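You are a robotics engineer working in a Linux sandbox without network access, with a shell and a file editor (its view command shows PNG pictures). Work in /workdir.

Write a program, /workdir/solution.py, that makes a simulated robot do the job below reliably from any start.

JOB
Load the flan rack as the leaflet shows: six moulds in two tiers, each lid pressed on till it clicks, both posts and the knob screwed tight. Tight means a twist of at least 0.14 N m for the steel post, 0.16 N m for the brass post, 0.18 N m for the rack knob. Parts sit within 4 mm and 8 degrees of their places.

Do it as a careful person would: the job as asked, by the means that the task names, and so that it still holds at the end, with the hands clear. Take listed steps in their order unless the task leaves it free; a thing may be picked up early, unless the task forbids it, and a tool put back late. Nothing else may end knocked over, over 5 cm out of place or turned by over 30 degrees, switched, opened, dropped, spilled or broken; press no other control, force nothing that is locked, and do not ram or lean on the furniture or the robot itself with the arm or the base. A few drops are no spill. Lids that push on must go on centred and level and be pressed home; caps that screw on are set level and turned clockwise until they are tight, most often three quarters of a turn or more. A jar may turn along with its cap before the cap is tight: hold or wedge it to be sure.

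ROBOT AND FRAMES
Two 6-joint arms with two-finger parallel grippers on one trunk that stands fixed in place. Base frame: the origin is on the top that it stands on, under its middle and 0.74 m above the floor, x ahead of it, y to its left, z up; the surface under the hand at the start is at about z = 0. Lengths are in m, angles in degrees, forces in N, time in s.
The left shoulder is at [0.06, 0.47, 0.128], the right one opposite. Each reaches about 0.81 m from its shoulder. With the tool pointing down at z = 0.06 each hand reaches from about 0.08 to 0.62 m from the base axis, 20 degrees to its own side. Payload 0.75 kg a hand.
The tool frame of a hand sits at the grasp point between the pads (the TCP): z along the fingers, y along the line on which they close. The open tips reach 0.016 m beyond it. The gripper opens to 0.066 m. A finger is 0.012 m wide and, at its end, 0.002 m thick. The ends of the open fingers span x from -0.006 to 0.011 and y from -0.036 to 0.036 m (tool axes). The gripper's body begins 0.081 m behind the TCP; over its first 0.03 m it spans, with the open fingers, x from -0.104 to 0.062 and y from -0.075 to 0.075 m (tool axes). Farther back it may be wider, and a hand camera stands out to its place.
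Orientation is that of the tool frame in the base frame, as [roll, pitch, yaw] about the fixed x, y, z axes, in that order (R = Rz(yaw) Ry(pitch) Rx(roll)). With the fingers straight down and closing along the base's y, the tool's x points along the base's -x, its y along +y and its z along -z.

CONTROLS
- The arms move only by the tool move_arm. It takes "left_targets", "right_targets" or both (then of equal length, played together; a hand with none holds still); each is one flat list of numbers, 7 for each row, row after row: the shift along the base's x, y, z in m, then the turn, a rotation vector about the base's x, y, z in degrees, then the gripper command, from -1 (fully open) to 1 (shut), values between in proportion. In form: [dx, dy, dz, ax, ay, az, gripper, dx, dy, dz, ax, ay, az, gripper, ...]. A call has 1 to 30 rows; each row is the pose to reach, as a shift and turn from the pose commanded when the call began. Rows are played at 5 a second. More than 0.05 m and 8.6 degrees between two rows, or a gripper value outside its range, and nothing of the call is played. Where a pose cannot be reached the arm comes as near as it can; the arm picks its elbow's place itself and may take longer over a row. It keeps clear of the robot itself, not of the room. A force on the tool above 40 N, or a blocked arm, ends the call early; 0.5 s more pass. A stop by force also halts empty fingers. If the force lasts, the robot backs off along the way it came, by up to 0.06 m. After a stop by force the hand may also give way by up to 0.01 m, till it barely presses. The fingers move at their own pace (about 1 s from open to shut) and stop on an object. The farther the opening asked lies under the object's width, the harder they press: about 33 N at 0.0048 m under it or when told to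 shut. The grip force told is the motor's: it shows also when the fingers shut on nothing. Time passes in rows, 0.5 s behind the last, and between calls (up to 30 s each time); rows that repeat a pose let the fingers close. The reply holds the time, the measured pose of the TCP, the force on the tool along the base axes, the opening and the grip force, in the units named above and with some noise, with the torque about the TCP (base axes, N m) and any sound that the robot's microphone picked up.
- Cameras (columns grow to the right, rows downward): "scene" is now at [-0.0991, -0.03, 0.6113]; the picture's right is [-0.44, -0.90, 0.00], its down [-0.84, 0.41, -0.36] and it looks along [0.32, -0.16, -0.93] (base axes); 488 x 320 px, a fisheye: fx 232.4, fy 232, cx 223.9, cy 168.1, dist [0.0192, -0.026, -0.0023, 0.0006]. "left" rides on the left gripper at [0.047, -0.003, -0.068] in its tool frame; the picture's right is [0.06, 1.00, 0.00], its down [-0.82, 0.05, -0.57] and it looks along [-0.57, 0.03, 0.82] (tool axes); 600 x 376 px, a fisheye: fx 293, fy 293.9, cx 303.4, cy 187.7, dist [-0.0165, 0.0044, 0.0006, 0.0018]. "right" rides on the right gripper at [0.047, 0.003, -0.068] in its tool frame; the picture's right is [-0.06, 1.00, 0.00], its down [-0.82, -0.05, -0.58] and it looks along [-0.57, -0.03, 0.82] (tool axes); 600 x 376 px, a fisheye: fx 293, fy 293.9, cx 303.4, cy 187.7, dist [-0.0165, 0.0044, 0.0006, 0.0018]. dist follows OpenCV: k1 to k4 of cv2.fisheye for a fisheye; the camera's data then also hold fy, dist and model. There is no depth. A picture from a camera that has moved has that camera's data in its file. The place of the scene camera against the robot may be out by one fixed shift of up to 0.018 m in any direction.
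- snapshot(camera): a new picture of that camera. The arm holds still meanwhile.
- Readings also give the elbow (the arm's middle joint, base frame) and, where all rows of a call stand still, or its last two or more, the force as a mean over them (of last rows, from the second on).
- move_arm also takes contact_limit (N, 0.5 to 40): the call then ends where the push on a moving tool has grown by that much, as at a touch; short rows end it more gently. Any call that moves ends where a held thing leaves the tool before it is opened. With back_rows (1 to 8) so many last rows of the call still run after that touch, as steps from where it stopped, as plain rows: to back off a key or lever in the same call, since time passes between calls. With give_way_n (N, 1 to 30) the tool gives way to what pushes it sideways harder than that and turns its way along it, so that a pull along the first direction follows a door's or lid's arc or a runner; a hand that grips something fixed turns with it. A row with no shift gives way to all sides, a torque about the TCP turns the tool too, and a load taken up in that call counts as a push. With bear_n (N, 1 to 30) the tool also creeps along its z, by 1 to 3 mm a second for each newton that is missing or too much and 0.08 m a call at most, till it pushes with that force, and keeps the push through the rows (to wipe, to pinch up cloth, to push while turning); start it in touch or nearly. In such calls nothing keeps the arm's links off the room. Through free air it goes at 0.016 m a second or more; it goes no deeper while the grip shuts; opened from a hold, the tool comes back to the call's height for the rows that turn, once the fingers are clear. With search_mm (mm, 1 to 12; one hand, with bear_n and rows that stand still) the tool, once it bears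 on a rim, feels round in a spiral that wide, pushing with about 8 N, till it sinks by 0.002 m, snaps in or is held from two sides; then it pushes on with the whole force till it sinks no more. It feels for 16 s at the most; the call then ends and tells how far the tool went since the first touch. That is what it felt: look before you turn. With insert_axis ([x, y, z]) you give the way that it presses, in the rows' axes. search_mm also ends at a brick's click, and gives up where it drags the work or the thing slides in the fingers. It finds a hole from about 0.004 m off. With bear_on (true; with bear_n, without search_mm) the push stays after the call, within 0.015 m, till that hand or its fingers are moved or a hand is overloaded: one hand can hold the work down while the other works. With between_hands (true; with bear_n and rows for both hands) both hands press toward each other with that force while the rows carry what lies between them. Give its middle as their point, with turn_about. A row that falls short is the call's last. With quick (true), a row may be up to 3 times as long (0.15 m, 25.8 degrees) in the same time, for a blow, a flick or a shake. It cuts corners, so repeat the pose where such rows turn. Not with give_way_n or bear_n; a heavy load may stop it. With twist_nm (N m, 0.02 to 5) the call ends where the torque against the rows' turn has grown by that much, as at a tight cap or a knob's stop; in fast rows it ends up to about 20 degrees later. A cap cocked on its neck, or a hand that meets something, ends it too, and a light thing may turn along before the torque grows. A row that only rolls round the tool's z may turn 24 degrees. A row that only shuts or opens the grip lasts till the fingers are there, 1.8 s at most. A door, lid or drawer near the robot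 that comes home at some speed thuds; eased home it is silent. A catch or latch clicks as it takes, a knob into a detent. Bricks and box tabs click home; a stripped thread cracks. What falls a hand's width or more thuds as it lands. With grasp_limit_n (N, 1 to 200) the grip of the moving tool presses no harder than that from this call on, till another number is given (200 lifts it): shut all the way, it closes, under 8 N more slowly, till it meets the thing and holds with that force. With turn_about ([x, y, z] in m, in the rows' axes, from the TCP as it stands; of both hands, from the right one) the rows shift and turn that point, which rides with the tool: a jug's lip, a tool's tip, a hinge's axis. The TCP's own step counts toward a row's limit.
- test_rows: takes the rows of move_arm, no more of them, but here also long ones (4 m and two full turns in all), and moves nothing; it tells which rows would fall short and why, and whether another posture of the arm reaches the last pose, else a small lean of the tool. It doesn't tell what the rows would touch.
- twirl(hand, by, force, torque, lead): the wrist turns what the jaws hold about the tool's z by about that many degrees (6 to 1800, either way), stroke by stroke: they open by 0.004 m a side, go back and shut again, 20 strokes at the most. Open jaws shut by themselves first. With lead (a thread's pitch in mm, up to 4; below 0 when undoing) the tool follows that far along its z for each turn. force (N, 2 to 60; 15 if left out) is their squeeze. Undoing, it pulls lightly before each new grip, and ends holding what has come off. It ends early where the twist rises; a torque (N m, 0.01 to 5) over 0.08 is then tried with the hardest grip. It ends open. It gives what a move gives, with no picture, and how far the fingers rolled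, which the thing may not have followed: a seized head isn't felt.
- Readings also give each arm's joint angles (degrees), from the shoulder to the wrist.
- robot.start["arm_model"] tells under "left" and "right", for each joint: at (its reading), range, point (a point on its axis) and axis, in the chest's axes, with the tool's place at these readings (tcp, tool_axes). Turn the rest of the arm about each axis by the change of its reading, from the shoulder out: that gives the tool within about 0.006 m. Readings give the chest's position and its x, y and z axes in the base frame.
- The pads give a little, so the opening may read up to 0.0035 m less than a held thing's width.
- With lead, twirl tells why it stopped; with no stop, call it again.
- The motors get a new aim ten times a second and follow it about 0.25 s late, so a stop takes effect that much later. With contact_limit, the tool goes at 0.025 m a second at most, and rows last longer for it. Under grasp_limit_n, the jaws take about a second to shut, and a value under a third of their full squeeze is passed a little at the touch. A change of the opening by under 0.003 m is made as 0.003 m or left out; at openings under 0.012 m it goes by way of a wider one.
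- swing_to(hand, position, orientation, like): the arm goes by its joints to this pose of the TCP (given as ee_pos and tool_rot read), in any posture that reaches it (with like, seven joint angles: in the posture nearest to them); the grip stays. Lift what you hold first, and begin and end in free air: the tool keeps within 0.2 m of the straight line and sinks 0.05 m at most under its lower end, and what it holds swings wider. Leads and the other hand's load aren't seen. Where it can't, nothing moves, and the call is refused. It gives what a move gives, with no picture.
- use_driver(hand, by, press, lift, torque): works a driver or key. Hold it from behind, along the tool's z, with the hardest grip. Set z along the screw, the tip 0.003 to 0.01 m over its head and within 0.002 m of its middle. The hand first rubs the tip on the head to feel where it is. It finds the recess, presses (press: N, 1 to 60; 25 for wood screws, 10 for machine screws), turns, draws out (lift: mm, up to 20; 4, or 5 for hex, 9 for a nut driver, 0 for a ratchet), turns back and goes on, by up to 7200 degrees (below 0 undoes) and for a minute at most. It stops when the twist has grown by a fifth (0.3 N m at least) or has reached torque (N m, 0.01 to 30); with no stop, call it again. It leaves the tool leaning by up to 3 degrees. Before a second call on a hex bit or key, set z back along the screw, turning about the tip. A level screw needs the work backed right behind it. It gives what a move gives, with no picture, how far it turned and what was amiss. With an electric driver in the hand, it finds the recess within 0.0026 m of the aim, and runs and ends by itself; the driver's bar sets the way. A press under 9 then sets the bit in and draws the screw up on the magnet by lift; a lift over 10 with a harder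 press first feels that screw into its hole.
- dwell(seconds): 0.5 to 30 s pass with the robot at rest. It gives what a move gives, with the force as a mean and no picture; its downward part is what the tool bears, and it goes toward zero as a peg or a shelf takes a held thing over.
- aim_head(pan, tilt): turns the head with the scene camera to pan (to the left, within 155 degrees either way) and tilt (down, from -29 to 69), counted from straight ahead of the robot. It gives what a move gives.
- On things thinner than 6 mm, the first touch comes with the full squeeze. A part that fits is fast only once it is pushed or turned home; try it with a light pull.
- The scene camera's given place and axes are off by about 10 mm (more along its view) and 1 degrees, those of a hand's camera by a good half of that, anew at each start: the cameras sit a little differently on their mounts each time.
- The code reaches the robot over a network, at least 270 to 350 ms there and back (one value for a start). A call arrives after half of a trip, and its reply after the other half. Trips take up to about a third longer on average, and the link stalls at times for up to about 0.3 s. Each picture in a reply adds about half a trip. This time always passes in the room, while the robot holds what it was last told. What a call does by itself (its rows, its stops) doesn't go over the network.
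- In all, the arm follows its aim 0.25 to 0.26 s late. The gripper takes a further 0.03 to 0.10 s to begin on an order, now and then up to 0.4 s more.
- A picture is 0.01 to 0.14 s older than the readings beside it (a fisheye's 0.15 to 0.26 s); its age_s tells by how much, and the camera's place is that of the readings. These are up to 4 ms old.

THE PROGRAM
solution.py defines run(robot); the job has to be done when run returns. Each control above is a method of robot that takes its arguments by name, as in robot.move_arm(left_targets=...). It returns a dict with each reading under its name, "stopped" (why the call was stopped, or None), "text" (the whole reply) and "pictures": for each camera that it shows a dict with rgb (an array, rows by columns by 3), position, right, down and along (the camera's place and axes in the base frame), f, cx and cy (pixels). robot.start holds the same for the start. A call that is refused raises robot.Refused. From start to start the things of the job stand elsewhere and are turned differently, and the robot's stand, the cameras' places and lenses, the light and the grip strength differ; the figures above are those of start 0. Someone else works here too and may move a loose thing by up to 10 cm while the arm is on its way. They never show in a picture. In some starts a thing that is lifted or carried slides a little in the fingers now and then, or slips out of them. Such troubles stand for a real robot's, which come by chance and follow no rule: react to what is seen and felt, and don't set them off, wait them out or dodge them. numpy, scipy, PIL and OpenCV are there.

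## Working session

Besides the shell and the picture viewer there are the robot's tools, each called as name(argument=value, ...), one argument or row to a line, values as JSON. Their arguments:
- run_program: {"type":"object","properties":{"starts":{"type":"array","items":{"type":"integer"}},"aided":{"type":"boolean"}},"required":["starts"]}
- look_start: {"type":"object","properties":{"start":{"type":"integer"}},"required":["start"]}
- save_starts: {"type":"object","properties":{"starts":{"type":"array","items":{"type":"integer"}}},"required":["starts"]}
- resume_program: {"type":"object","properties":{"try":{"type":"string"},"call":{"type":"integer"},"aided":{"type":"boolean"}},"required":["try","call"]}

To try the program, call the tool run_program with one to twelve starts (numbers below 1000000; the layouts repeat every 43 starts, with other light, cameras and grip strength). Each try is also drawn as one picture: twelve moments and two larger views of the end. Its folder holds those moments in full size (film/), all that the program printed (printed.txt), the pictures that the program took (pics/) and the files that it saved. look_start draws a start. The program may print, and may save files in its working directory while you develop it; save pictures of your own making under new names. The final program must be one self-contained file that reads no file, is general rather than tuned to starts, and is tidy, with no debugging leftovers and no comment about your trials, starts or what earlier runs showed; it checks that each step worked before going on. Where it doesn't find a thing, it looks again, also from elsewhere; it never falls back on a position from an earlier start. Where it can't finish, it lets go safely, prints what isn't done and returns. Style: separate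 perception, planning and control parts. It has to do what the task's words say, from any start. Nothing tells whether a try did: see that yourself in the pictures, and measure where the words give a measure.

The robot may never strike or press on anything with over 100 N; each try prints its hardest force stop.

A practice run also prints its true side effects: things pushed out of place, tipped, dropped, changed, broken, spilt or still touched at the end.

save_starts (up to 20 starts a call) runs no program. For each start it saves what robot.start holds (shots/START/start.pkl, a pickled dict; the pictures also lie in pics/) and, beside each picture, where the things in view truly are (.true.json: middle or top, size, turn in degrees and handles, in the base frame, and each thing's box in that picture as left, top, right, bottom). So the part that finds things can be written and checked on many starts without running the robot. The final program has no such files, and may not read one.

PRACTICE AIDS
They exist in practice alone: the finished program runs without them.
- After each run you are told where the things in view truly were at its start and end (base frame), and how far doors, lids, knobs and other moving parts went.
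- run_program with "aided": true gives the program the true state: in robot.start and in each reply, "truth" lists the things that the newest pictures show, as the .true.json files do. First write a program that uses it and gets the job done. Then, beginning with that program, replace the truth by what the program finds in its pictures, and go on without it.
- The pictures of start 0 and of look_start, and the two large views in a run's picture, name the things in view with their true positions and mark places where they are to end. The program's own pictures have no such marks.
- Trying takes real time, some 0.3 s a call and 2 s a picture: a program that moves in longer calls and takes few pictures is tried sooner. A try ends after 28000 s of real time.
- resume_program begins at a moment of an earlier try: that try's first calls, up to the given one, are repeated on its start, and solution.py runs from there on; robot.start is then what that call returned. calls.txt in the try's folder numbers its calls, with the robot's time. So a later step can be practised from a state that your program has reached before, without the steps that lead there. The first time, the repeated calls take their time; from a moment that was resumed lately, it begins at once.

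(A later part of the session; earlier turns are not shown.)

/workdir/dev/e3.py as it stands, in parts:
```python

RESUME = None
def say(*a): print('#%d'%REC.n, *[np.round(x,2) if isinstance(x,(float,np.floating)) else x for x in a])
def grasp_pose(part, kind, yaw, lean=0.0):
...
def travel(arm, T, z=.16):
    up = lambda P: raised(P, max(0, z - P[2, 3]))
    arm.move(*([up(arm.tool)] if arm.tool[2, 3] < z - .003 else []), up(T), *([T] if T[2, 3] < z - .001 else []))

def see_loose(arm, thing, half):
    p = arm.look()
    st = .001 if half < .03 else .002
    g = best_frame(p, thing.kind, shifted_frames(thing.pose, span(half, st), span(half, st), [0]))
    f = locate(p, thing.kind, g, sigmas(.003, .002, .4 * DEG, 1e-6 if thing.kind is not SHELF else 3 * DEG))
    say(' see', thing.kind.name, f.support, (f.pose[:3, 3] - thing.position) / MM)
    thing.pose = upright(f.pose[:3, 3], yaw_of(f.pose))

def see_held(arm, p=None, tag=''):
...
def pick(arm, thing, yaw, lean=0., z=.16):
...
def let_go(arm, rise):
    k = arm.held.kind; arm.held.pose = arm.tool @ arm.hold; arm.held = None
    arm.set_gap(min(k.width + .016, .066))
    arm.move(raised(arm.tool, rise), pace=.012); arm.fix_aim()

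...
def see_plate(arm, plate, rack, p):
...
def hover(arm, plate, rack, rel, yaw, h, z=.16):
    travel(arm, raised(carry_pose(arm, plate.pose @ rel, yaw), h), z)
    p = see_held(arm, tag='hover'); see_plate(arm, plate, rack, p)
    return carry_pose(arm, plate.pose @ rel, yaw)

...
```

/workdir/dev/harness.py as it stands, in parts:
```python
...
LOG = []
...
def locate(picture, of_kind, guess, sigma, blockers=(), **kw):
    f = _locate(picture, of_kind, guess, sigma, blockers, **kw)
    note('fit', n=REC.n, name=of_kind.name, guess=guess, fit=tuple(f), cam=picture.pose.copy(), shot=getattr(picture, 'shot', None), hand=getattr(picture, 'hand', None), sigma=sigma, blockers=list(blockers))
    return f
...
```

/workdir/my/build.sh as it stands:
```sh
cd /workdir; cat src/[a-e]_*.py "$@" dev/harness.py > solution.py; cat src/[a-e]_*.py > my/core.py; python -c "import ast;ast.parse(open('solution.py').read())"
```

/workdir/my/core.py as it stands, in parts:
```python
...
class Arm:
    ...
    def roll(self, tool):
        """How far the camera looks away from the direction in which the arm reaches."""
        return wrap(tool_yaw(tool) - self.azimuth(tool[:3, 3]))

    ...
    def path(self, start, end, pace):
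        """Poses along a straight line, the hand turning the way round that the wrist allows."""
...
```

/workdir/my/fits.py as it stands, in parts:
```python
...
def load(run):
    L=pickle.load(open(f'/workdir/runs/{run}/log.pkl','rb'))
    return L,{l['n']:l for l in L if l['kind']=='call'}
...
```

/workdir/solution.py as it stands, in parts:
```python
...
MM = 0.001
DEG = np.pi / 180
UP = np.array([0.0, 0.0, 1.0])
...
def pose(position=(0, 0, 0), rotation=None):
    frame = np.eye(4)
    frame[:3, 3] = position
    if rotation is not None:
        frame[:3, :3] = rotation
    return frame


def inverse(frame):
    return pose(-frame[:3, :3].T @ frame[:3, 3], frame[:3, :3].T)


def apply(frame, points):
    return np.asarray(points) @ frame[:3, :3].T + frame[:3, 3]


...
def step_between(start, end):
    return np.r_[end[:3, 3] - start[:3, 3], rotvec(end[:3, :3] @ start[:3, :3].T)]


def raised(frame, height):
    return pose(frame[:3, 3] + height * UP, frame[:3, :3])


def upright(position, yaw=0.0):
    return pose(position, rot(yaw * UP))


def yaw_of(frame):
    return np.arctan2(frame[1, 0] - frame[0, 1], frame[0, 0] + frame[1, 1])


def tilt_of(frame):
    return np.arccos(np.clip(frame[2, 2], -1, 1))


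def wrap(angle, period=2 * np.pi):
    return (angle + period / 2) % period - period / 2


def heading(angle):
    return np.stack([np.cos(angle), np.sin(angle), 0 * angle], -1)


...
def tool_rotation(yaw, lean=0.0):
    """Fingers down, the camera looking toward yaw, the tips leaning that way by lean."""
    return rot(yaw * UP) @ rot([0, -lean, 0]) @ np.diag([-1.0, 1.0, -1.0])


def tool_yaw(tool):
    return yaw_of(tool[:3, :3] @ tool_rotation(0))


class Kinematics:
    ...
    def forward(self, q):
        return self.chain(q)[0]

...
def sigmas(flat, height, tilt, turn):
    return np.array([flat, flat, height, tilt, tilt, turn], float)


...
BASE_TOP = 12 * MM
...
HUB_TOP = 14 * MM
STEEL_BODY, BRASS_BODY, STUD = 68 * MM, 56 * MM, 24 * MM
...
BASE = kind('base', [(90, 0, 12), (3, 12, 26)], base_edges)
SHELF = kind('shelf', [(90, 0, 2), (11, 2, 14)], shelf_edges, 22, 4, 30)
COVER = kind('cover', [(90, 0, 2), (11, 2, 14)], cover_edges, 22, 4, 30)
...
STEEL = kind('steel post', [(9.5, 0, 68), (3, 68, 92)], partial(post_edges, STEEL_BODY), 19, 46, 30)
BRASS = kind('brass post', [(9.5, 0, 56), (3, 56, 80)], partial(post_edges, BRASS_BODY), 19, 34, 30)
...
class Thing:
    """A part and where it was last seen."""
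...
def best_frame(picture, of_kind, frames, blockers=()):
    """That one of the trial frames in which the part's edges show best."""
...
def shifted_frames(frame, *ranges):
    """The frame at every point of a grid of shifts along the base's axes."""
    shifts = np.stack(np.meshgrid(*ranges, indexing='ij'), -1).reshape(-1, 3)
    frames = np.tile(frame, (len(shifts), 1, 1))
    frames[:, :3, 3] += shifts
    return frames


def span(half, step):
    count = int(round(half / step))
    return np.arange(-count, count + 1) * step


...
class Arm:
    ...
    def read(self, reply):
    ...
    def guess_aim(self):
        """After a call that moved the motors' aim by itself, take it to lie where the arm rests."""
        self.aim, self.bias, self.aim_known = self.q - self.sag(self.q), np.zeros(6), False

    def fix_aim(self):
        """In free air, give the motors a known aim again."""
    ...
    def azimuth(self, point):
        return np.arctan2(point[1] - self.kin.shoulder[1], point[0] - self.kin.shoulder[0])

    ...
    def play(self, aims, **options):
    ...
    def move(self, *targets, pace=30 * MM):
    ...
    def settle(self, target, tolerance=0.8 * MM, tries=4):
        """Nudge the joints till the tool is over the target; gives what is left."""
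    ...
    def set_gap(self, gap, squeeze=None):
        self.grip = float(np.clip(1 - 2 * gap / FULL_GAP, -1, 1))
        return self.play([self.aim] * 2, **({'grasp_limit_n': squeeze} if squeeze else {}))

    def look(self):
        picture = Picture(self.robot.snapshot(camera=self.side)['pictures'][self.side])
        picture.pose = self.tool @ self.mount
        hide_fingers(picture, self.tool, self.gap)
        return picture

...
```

View /workdir/my/a.png

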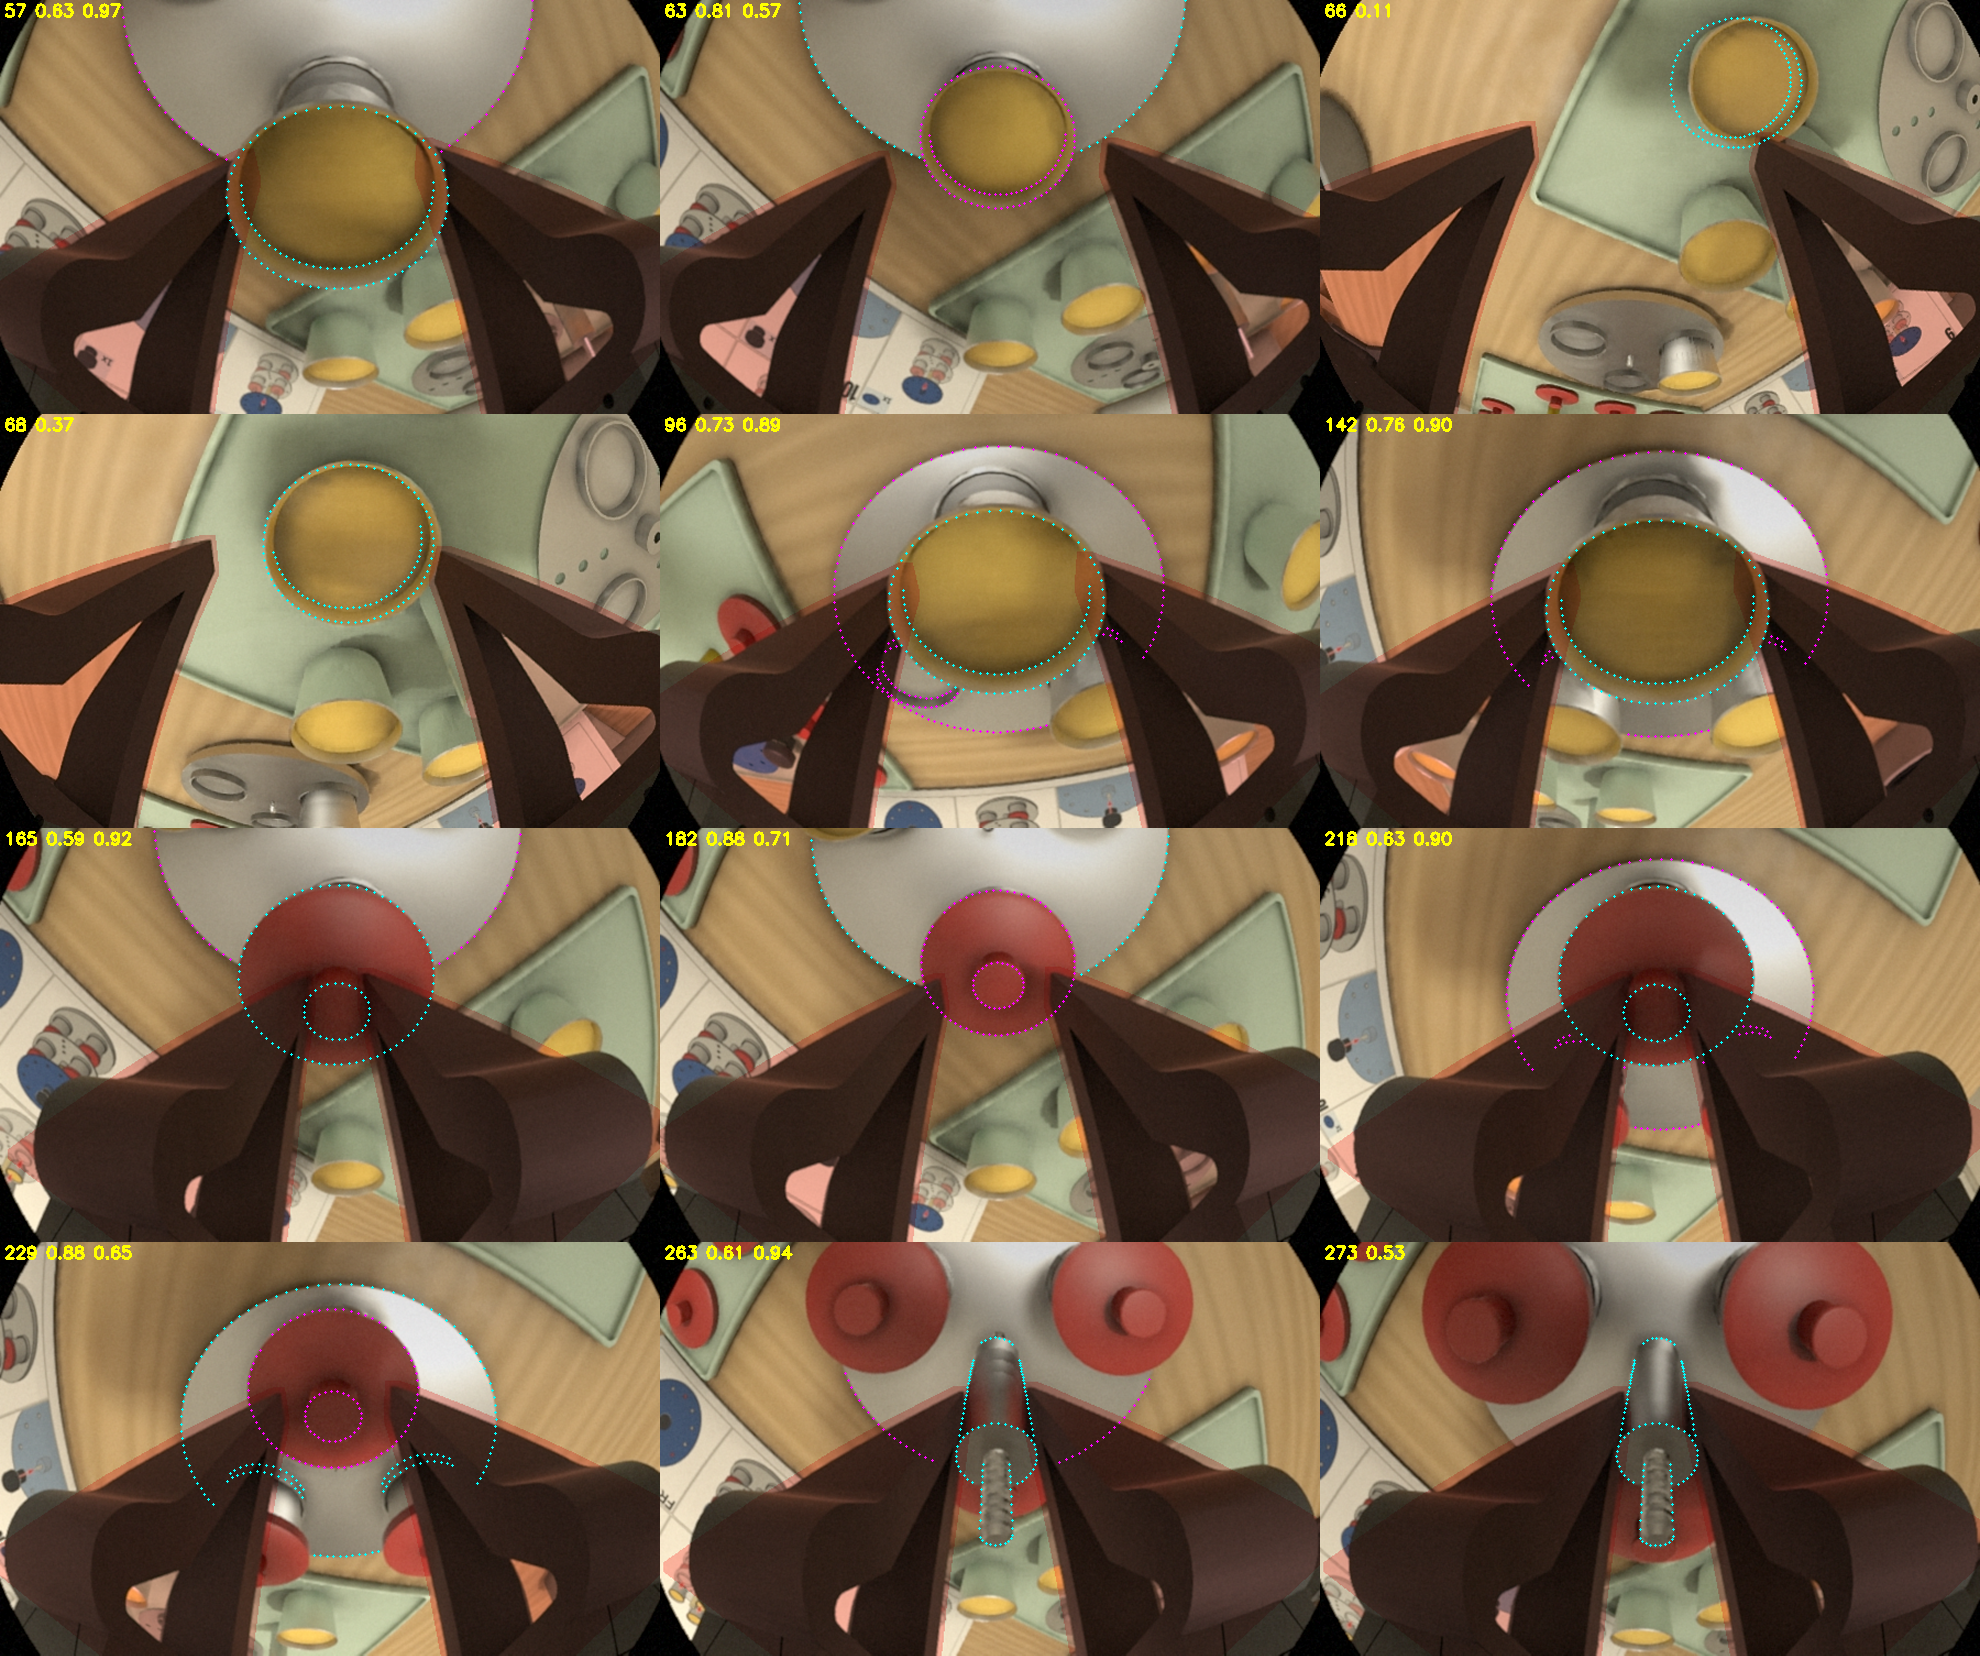

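```bash
cd /workdir && df -h . | tail -1
sed 's/^RESUME = None/RESUME = ("006_start1", 273)/' dev/e3.py > dev/e4.py && cat >> dev/e4.py <<'EOF'
    def truth(name):
        r = [l for l in LOG if l['kind'] == 'call' and l['name'] == 'snapshot'][-1]['r']
        print('      truth', [(t['centre'], t['yaw'], t['tilt']) for t in r.get('truth', []) if t['name'] == name])
    def tell(tag, A=R): say('  ', tag, step_between(T, A.tool)[:3] / MM, step_between(T, A.tool)[3:] / DEG, 'F', A.force - f0, 'M', np.array(LOG[-1]['r'][A.side + '_wrist_torque']).tolist() if LOG[-1]['kind'] == 'call' else '', 'gap', A.gap / MM)
    def screw(name):
        for i in range(9):
            r = R.read(robot.twirl(hand='right', by=360, force=20, torque=.25, lead=2)); R.guess_aim(); tell('twirl')
            R.look(); truth(name); truth('flan rack base'); truth('rack shelf')
            if r['stopped'] or 'twist' in r['text']: break
    screw('steel post')
    R.held = None; steel.pose = base.pose @ rel; rack.append(steel)
    R.set_gap(.04); R.move(raised(R.tool, .06), pace=.012); R.fix_aim(); R.grip = -1.
    R.move(pose(base.position + .17 * UP, tool_rotation(yaw))); p = R.look(); see_plate(R, base, rack, p); truth('steel post')
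    f = locate(p, STEEL, steel.pose, sigmas(.002, .004, 1 * DEG, 1e-6)); say(' post at', f.support, (inverse(steel.pose) @ f.pose)[:3, 3] / MM, tilt_of(f.pose) / DEG)
    az = R.azimuth(base.position) - 25 * DEG
    R.move(pose(base.position + .19 * UP - .15 * heading(az), tool_rotation(az, 30 * DEG)))
    R.look()
    # pre-visit
    lean = 22 * DEG; az = L.azimuth(base.position)
    baseL = Thing(BASE, base.pose.copy()); rackL = [baseL] + [Thing(t.kind, t.pose.copy()) for t in rack[1:]]
    L.grip = -1.; travel(L, pose(base.position + .135 * UP - .01 * heading(az), tool_rotation(az, lean)), .15)
    p = L.look(); see_plate(L, baseL, rackL, p)
    f = locate(p, STEEL, best_frame(p, STEEL, shifted_frames(rackL[-1].pose, span(.005, .001), span(.005, .001), [0])), sigmas(.002, .002, .3 * DEG, 1e-6)); say(' post at', f.support, (f.pose[:3, 3] - rackL[-1].position) / MM, tilt_of(f.pose) / DEG)
    seat = upright(apply(f.pose, STEEL_BODY * UP), yaw_of(baseL.pose))
    a2 = L.azimuth(shelf.position); y = a2 + wrap(yaw_of(shelf.pose) + az - yaw_of(seat) - a2, 120 * DEG)
    shelf.kind = SHELF._replace(tips=6 * MM); globals()['SHELF'] = shelf.kind
    travel(L, pose(shelf.position + .15 * UP, tool_rotation(y, lean)), .15); see_loose(L, shelf, .1)
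    pick(L, shelf, y, lean, z=.12)
    def shelf_pose():
        T = seat @ inverse(L.hold); return seat @ upright([0, 0, 0], round(wrap(az - tool_yaw(T)) / (120 * DEG)) * 120 * DEG) @ inverse(L.hold)
    T = shelf_pose(); travel(L, raised(T, .04), .14); see_held(L, tag='hover'); T = shelf_pose()
    L.move(raised(T, .028), pace=.006); e = L.settle(raised(T, .028)); say(' over', e[:3] / MM); f0 = L.force
    R.look(); truth('rack shelf')
    for h in (.022, .016, .008, -.002):
        L.move(raised(T, h), pace=.002); tell(h / MM, L)
        if step_between(T, L.tool)[2] > h + .003:
            L.play([L.aim] * 3, bear_n=8, insert_axis=[0, 0, -1], search_mm=5); L.guess_aim(); tell('search', L); break
    see_held(L, tag='down'); R.look(); truth('rack shelf')
    let_go(L, .045); L.look(); truth('rack shelf'); travel(L, parkL, .17)
    shelf.pose = base.pose @ pose((BASE_TOP + STEEL_BODY) * UP); rack.append(shelf)
    R.move(pose(base.position + .2 * UP - .03 * heading(yaw), tool_rotation(yaw, 8 * DEG))); p = R.look(); see_plate(R, shelf, [shelf], p)
    c = tr('rack cover', COVER)[0]; brass = Thing(BRASS, upright(c.position + [-.094, .118, 0]))
    pick(R, brass, R.azimuth(brass.position), z=.18)
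    rel = pose(HUB_TOP * UP); T = hover(R, shelf, [shelf], rel, yaw, .022, z=.18)
    R.move(raised(T, .014), pace=.006); e = R.settle(raised(T, .014)); say(' over', e[:3] / MM); f0 = R.force
    for h in (.009, .005, .002):
        R.move(raised(T, h), pace=.002); tell(h / MM)
    see_held(R, tag='on stud')
    screw('steel post')
    R.held = None; R.set_gap(.04); R.move(raised(R.tool, .055), pace=.012); R.fix_aim(); R.look(); truth('rack shelf')
EOF
sh my/build.sh dev/e4.py
```

```text
/dev/vda        252G  1.7G   80G   3% /
```

resume_program(
  try="006_start1",
  call=273,
  aided=true,
)

```text
start 1: the program ran to its end; ended at 626 s after 5 calls; force stops 0; side effects: none; picture: runs/007_start1/film.png
truly, at the start (base frame, m): flan rack base middle [0.325, -0.072, 0.013], turned -98.0 degrees; flan mould middle [0.15, 0.274, 0.021], turned -119.0 degrees; flan mould middle [0.233, 0.25, 0.027], turned -90.0 degrees; flan mould middle [0.215, 0.149, 0.027], turned 97.0 degrees; flan mould middle [0.298, 0.1, 0.027], turned -90.0 degrees; flan mould middle [0.384, 0.1, 0.027], turned -90.0 degrees; flan mould middle [0.468, 0.1, 0.027], turned -90.0 degrees; rack shelf middle [0.406, 0.282, 0.013], turned -90.0 degrees; rack cover middle [0.406, -0.422, 0.013], turned -90.0 degrees; mould lid middle [0.233, -0.48, 0.017], turned -90.0 degrees; mould lid middle [0.233, -0.39, 0.017], turned -90.0 degrees; mould lid middle [0.118, -0.235, 0.011], turned 148.0 degrees; mould lid middle [0.298, -0.24, 0.017], turned -90.0 degrees; mould lid middle [0.384, -0.24, 0.017], turned -90.0 degrees; mould lid middle [0.468, -0.24, 0.017], turned -90.0 degrees; steel post middle [0.312, 0.168, 0.052], turned -90.0 degrees
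truly, at the end (base frame, m): flan rack base middle [0.325, -0.072, 0.013], turned -98.0 degrees; flan mould middle [0.359, -0.028, 0.035], turned -119.0 degrees; flan mould middle [0.346, -0.124, 0.035], turned -45.0 degrees; flan mould middle [0.27, -0.065, 0.035], turned 21.0 degrees; flan mould middle [0.298, 0.1, 0.027], turned -90.0 degrees; flan mould middle [0.384, 0.1, 0.027], turned -90.0 degrees; flan mould middle [0.468, 0.1, 0.027], turned -90.0 degrees; rack shelf middle [0.406, 0.282, 0.013], turned -90.0 degrees; rack cover middle [0.406, -0.422, 0.013], turned -90.0 degrees; mould lid middle [0.27, -0.065, 0.062], turned -107.0 degrees; mould lid middle [0.346, -0.124, 0.062], turned -5.0 degrees; mould lid middle [0.359, -0.028, 0.062], turned -159.0 degrees; mould lid middle [0.298, -0.24, 0.017], turned -90.0 degrees; mould lid middle [0.384, -0.24, 0.017], turned -90.0 degrees; mould lid middle [0.468, -0.24, 0.017], turned -90.0 degrees; steel post middle [0.325, -0.072, 0.064], turned 106.0 degrees
steel post 0.82 change [-0.1 -0.1  0.6] [ 0.1  0.1 -0. ] at [  1.8   0.2  59.8] tilt 0.2 sd [ 0.1  0.1  0.2] [ 0.1  0.1] gap 18.1
#245  down [-0.2 -0.6  0. ] [ 0.6 -2.4  6.5]
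#248  see steel post 0.78 [-0.2  0.5 -0.9]
#251  see steel post 0.66 [ 3.4  3.6 -3.6]
#253  see steel post 0.81 [ 0.1 -0.7 -0.1]
#259  grasp steel post miss [ 0.2  1.7  2.4] gap 18.1 32.4 moved [ 0.1 -1.  -0.5]
#261  held lift steel post 0.72 change [ 1.2  0.1  1. ] [-0.1  0.6 -0. ] at [  1.7   0.4  60.6] tilt 0.82 sd [ 0.1  0.2  0.2] [ 0.2  0.1] gap 18.1
#263  held hover steel post 0.61 change [-0.5  0.1  0.5] [-0.1 -0.2  0. ] at [  1.2   0.6  61.1] tilt 0.68 sd [ 0.1  0.2  0.2] [ 0.1  0.1] gap 18.1
#263  plate 0.94 [-0.2  1.1 -0.2] [ 0. -0.  0.] sd [ 0.9  1.1  0.7]
#268  over [ 0.1  0.  -0.1]
#269  held over steel post 0.66 change [ 0.1 -0.2 -0.1] [ 0.2 -0.  -0. ] at [  1.3   0.4  61. ] tilt 0.27 sd [ 0.1  0.2  0.2] [ 0.2  0.1] gap 18.1
#269  plate 0.91 [ 0.3  0.2 -0.6] [-0. -0. -0.] sd [ 1.2  1.5  0.9]
#270    0.01 [ 0.6 -0.1 14.8] [ 0.1 -0.2  0.1] F [-3.3 -6.4  4.9] gap 18.1
#271    0.01 [ 0.   0.   8.2] [ 0.2 -0.  -0.3] F [-2.7 -8.8  3.7] gap 18.1
#272    0.0 [ 0.3  0.2  4.2] [-0.2 -0.1  0. ] F [-2.4 -6.7  4.3] gap 18.1
#273  held on stud steel post 0.53 change [-0.1  0.9 -0.3] [-0.6 -0.2  0. ] at [  1.2   1.3  60.7] tilt 0.22 sd [ 0.2  0.2  0.2] [ 0.2  0.1] gap 18.1
   #274 twirl:  fingers rolled: 153.0 | strokes: 5
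#274    twirl [ 6.5 -4.6 -6.1] [  -0.5   -1.7 -173.1] F [-2.7 -8.6  5.9] M [-0.03, 0.05, 0.0] gap 65.4
      truth [([0.325, -0.072, 0.064], 106.0, 0)]
      truth [([0.325, -0.072, 0.013], -98.0, 0)]
      truth [([0.406, 0.282, 0.013], -90.0, 0)]
   #276 twirl: the arm has no room for the strokes fingers rolled: 3.0 | strokes: 3 | stopped: the arm has no room for the strokes
#276    twirl [ 0.2 -1.3 -6.6] [  -1.5   -1.8 -172.7] F [-6.  -8.5  2.7] M [0.07, -0.29, 0.05] gap 18.3
      truth [([0.325, -0.072, 0.064], 106.0, 0)]
      truth [([0.325, -0.072, 0.013], -98.0, 0)]
      truth [([0.406, 0.282, 0.013], -90.0, 0)]
Traceback (most recent call last):
  File "solution.py", line 937, in run
    try: _job(REC)
         ~~~~^^^^^
  File "solution.py", line 853, in run
    R.set_gap(.04); R.move(raised(R.tool, .06), pace=.012); R.fix_aim(); R.grip = -1.
                    ~~~~~~^^^^^^^^^^^^^^^^^^^^^^^^^^^^^^^^
  File "solution.py", line 658, in move
    raise Trouble('the %s arm cannot reach there' % self.side)
<run_path>.Trouble: the right arm cannot reach there
```

```bash
cd /workdir && python - <<'EOF'
import sys; sys.path.insert(0,'my')
from fits import *
L,C=load('007_start1')
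for n in (272,274,276): print(n,C[n]['kw'] if n>273 else '','\n'.join(l for l in C[n]['r']['text'].split('\n') if not l.startswith(('left','chest','head'))),'\n')
EOF
python my/fits.py 007_start1 273,275,277 3 1.1; cp my/a.png my/b.png; ls runs/007_start1/film
```

```text
272  t: 509.7
right_ee_pos: [0.3265, -0.07, 0.0791]
right_tool_rot: [-177.8, 0.1, -126.0]
right_contact_force: [1.4, 1.1, 1.5]
right_wrist_torque: [-0.07, 0.1, -0.15]
right_finger_gap: 0.0181
right_grip_force: 31.8
right_joint angles: [57.2, 28.0, 0.0, 78.7, -2.3, 73.4, 3.8]
right_elbow: [0.1648, -0.3072, 0.365]
right joints allow a turn about the tool's z of: [170.0, -170.0] 

274 {'hand': 'right', 'by': 360, 'force': 20, 'torque': 0.25, 'lead': 2} t: 590.0
right_ee_pos: [0.3326, -0.0748, 0.0687]
right_tool_rot: [179.1, 1.4, 60.9]
right_contact_force: [1.1, -0.8, 3.1]
right_mean force: [-0.12, -1.63, 2.13]
right_wrist_torque: [-0.03, 0.05, 0.0]
right_finger_gap: 0.0654
right_grip_force: 0.1
right_joint angles: [55.8, 29.4, 0.0, 78.5, -1.1, 73.4, 175.1]
right_elbow: [0.172, -0.305, 0.3601]
fingers rolled: 153.0
strokes: 5 

276 {'hand': 'right', 'by': 360, 'force': 20, 'torque': 0.25, 'lead': 2} t: 623.9
right_ee_pos: [0.3264, -0.0715, 0.0682]
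right_tool_rot: [179.7, 1.8, 61.3]
right_contact_force: [-2.2, -0.7, -0.1]
right_wrist_torque: [0.07, -0.29, 0.05]
right_finger_gap: 0.0183
right_grip_force: 18.9
right_joint angles: [56.4, 29.6, 0.0, 78.3, -0.5, 73.9, 175.2]
right_elbow: [0.1711, -0.304, 0.3601]
fingers rolled: 3.0
strokes: 3
stopped: the arm has no room for the strokes 

00_0s.png
01_32s.png
02_60s.png
03_91s.png
04_114s.png
05_145s.png
06_192s.png
07_242s.png
08_300s.png
09_373s.png
10_463s.png
11_626s.png
```

View /workdir/my/a.png

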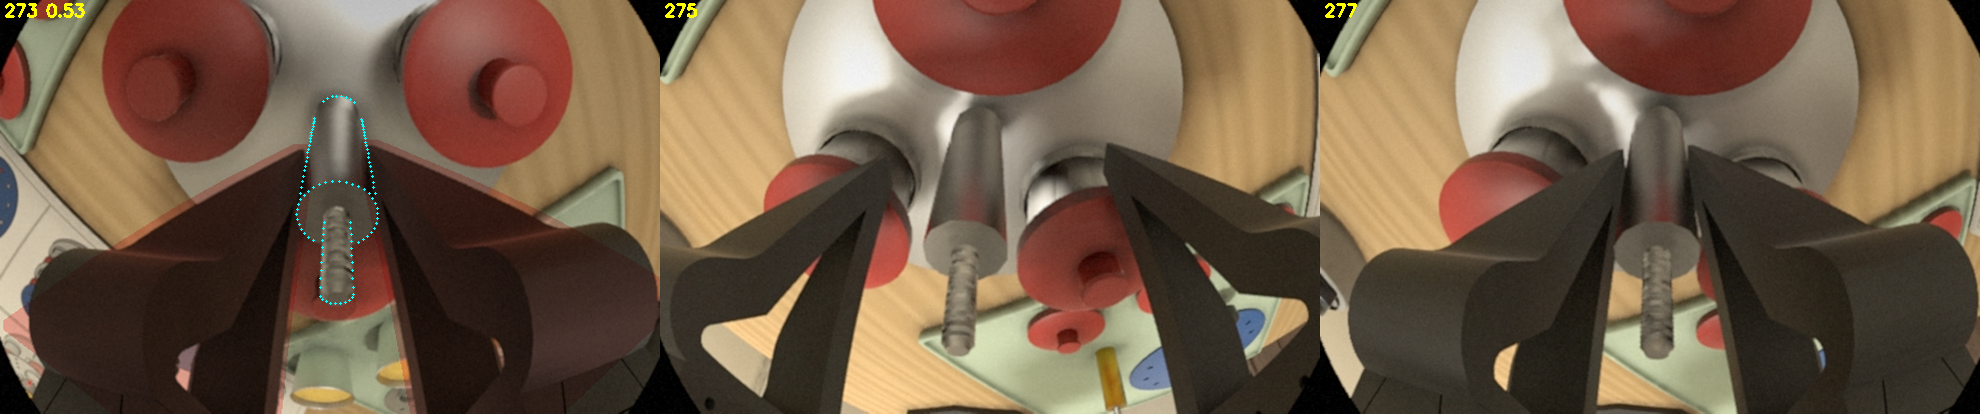

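```bash
cd /workdir && python - <<'EOF'
s=open('dev/e4.py').read()
a=s.index('    def screw(name):'); b=s.index("    screw('steel post')")
s=s[:a]+'''    def roll(A, angle, step=20 * DEG, hold=0, **kw):
        n = int(np.ceil(abs(angle) / step - 1e-6)); axis = A.kin.forward(A.aim)[:3, 2]
        rows = [[0, 0, 0, *(axis * angle * min(k, n) / n / DEG), A.grip] for k in range(1, n + 1 + hold)]
        r = A.read(robot.move_arm(right_targets=np.array(rows).ravel().tolist(), **kw)); A.aim = A.aim + np.array([0, 0, 0, 0, 0, angle])
        if r['stopped']: A.guess_aim()
        return r
    def screw(name):
        high = 0; sq = 15
        for i in range(10):
            M = []
            while R.aim[5] < 125 * DEG and high < 4:
                r = roll(R, 40 * DEG, hold=0); M.append((round(r['right_wrist_torque'][2], 2), round((R.aim[5] - R.q[5]) / DEG, 1)))
                if i > 0 and abs(r['right_wrist_torque'][2]) > .27: high += 1
            print('  ', M); tell('stroke')
            R.look(); truth(name); truth('flan rack base'); truth('rack shelf')
            R.set_gap(.028)
            if high >= 4:
                if sq == 30: break
                sq = 30; high = 2
            roll(R, -150 * DEG - R.aim[5]); R.set_gap(0, sq); tell('regrip')
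'''+s[b:]
open('dev/e4.py','w').write(s)
EOF
sed -i 's/^def say(\*a): print(/def say(*a):\n    if not REC.past: print(/' dev/e4.py; sh my/build.sh dev/e4.py
```

```text
(no output)
```

resume_program(
  try="006_start1",
  call=273,
  aided=true,
)

```text
start 1: the program ran to its end; ended at 923 s after 260 calls; force stops 0; side effects: none; picture: runs/008_start1/film.png
truly, at the start (base frame, m): flan rack base middle [0.325, -0.072, 0.013], turned -98.0 degrees; flan mould middle [0.15, 0.274, 0.021], turned -119.0 degrees; flan mould middle [0.233, 0.25, 0.027], turned -90.0 degrees; flan mould middle [0.215, 0.149, 0.027], turned 97.0 degrees; flan mould middle [0.298, 0.1, 0.027], turned -90.0 degrees; flan mould middle [0.384, 0.1, 0.027], turned -90.0 degrees; flan mould middle [0.468, 0.1, 0.027], turned -90.0 degrees; rack shelf middle [0.406, 0.282, 0.013], turned -90.0 degrees; rack cover middle [0.406, -0.422, 0.013], turned -90.0 degrees; mould lid middle [0.233, -0.48, 0.017], turned -90.0 degrees; mould lid middle [0.233, -0.39, 0.017], turned -90.0 degrees; mould lid middle [0.118, -0.235, 0.011], turned 148.0 degrees; mould lid middle [0.298, -0.24, 0.017], turned -90.0 degrees; mould lid middle [0.384, -0.24, 0.017], turned -90.0 degrees; mould lid middle [0.468, -0.24, 0.017], turned -90.0 degrees; steel post middle [0.312, 0.168, 0.052], turned -90.0 degrees
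truly, at the end (base frame, m): flan rack base middle [0.325, -0.073, 0.013], turned -98.0 degrees; flan mould middle [0.298, 0.1, 0.027], turned -90.0 degrees; flan mould middle [0.384, 0.1, 0.027], turned -90.0 degrees; flan mould middle [0.468, 0.1, 0.027], turned -90.0 degrees; rack shelf middle [0.325, -0.073, 0.089], turned -87.0 degrees; rack cover middle [0.406, -0.422, 0.013], turned -90.0 degrees; mould lid middle [0.269, -0.065, 0.062], turned -99.0 degrees; mould lid middle [0.298, -0.24, 0.017], turned -90.0 degrees; mould lid middle [0.384, -0.24, 0.017], turned -90.0 degrees; mould lid middle [0.468, -0.24, 0.017], turned -90.0 degrees; steel post middle [0.325, -0.073, 0.06], turned -104.0 degrees; brass post middle [0.325, -0.073, 0.136], turned -72.0 degrees; rack knob middle [0.418, -0.3, 0.021], turned -90.0 degrees; mould tray middle [0.348, 0.22, 0.006], turned -90.0 degrees; flan rack leaflet middle [0.616, -0.057, 0.133], turned -90.0 degrees; yellow t-shirt middle [0.391, 0.518, 0.037], its own corners (two of the hem, then the upper outer ends) [[0.388, 0.522, 0.029], [0.397, 0.513, 0.006], [0.413, 0.587, 0.006], [0.402, 0.438, 0.026]], the middle of its top edge [0.453, 0.522, 0.01], 21% lying open
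] F [ 2.4  3.7  8.3] M [-0.26, 0.28, 0.18] gap 18.8
      truth [([0.324, -0.073, 0.06], -104.0, 0)]
      truth [([0.324, -0.073, 0.013], -98.0, 0)]
      truth [([0.325, -0.074, 0.089], -86.0, 0)]
#486    regrip [-0.8 -0.1 -8.6] [ -7.2   3.2 153.7] F [ 4.6  5.2  5.6] M [0.25, -0.1, -0.1] gap 19.0
   [(0.27, np.float64(-0.1)), (0.24, np.float64(0.9)), (0.23, np.float64(2.3)), (0.18, np.float64(2.8)), (0.22, np.float64(2.8)), (0.25, np.float64(1.8)), (0.25, np.float64(-0.0))]
#493    stroke [  3.8 -11.6  -4.2] [   4.6   -2.2 -126. ] F [-0.6 -6.2 10.1] M [-0.03, 0.22, 0.25] gap 15.1
      truth [([0.325, -0.071, 0.062], -104.0, 2)]
      truth [([0.325, -0.073, 0.015], -98.0, 2)]
      truth [([0.326, -0.07, 0.091], -86.0, 2)]
#497    regrip [-0.8  0.2 -9.3] [ -7.6   3.5 153.7] F [ 3.3  4.2  6.2] M [0.26, -0.07, -0.1] gap 19.2
   [(0.26, np.float64(-0.2)), (0.27, np.float64(0.9)), (0.24, np.float64(2.4)), (0.2, np.float64(3.0)), (0.22, np.float64(3.1)), (0.27, np.float64(2.4)), (0.25, np.float64(0.1))]
#504    stroke [  3.3 -11.9  -4.8] [   4.9   -2.1 -125.8] F [ 1.9 -2.4 12.9] M [-0.13, 0.36, 0.25] gap 15.8
      truth [([0.325, -0.071, 0.062], -104.0, 2)]
      truth [([0.325, -0.073, 0.015], -98.0, 2)]
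      truth [([0.326, -0.071, 0.091], -87.0, 2)]
#508    regrip [-0.5  0.5 -9.2] [ -7.8   3.6 154.1] F [  8.2  14.    6.6] M [-0.04, 0.05, -0.14] gap 19.2
   [(0.24, np.float64(-0.2)), (0.28, np.float64(1.2)), (0.24, np.float64(2.4)), (0.23, np.float64(3.3)), (0.22, np.float64(3.5)), (0.22, np.float64(2.3)), (0.28, np.float64(0.1))]
#515    stroke [  2.1 -10.5  -5.6] [   5.2   -2.4 -125.3] F [-0.7 -6.3  9.5] M [-0.1, 0.07, 0.28] gap 17.6
      truth [([0.325, -0.071, 0.061], -104.0, 1)]
      truth [([0.325, -0.073, 0.014], -98.0, 1)]
      truth [([0.326, -0.071, 0.09], -87.0, 1)]
#519    regrip [-0.8  0.4 -9.6] [ -8.    3.8 153.7] F [ 3.4  4.4  6.9] M [0.27, -0.06, -0.11] gap 19.3
   [(0.2, np.float64(-0.3)), (0.24, np.float64(0.9)), (0.24, np.float64(2.4)), (0.21, np.float64(3.2)), (0.26, np.float64(3.2)), (0.25, np.float64(2.1)), (0.18, np.float64(-0.3))]
#526    stroke [  2.9 -11.7  -4.8] [   5.4   -2.1 -126. ] F [-1.7 -8.4  7.9] M [0.0, 0.22, 0.18] gap 16.7
      truth [([0.325, -0.071, 0.062], -104.0, 2)]
      truth [([0.325, -0.072, 0.015], -98.0, 1)]
      truth [([0.326, -0.071, 0.091], -87.0, 2)]
#530    regrip [-0.1  1.  -9.7] [ -8.8   3.9 153.8] F [ 5.9  9.6  6.4] M [0.21, 0.0, -0.12] gap 19.3
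      truth [([0.325, -0.073, 0.089], -87.0, 0)]
```

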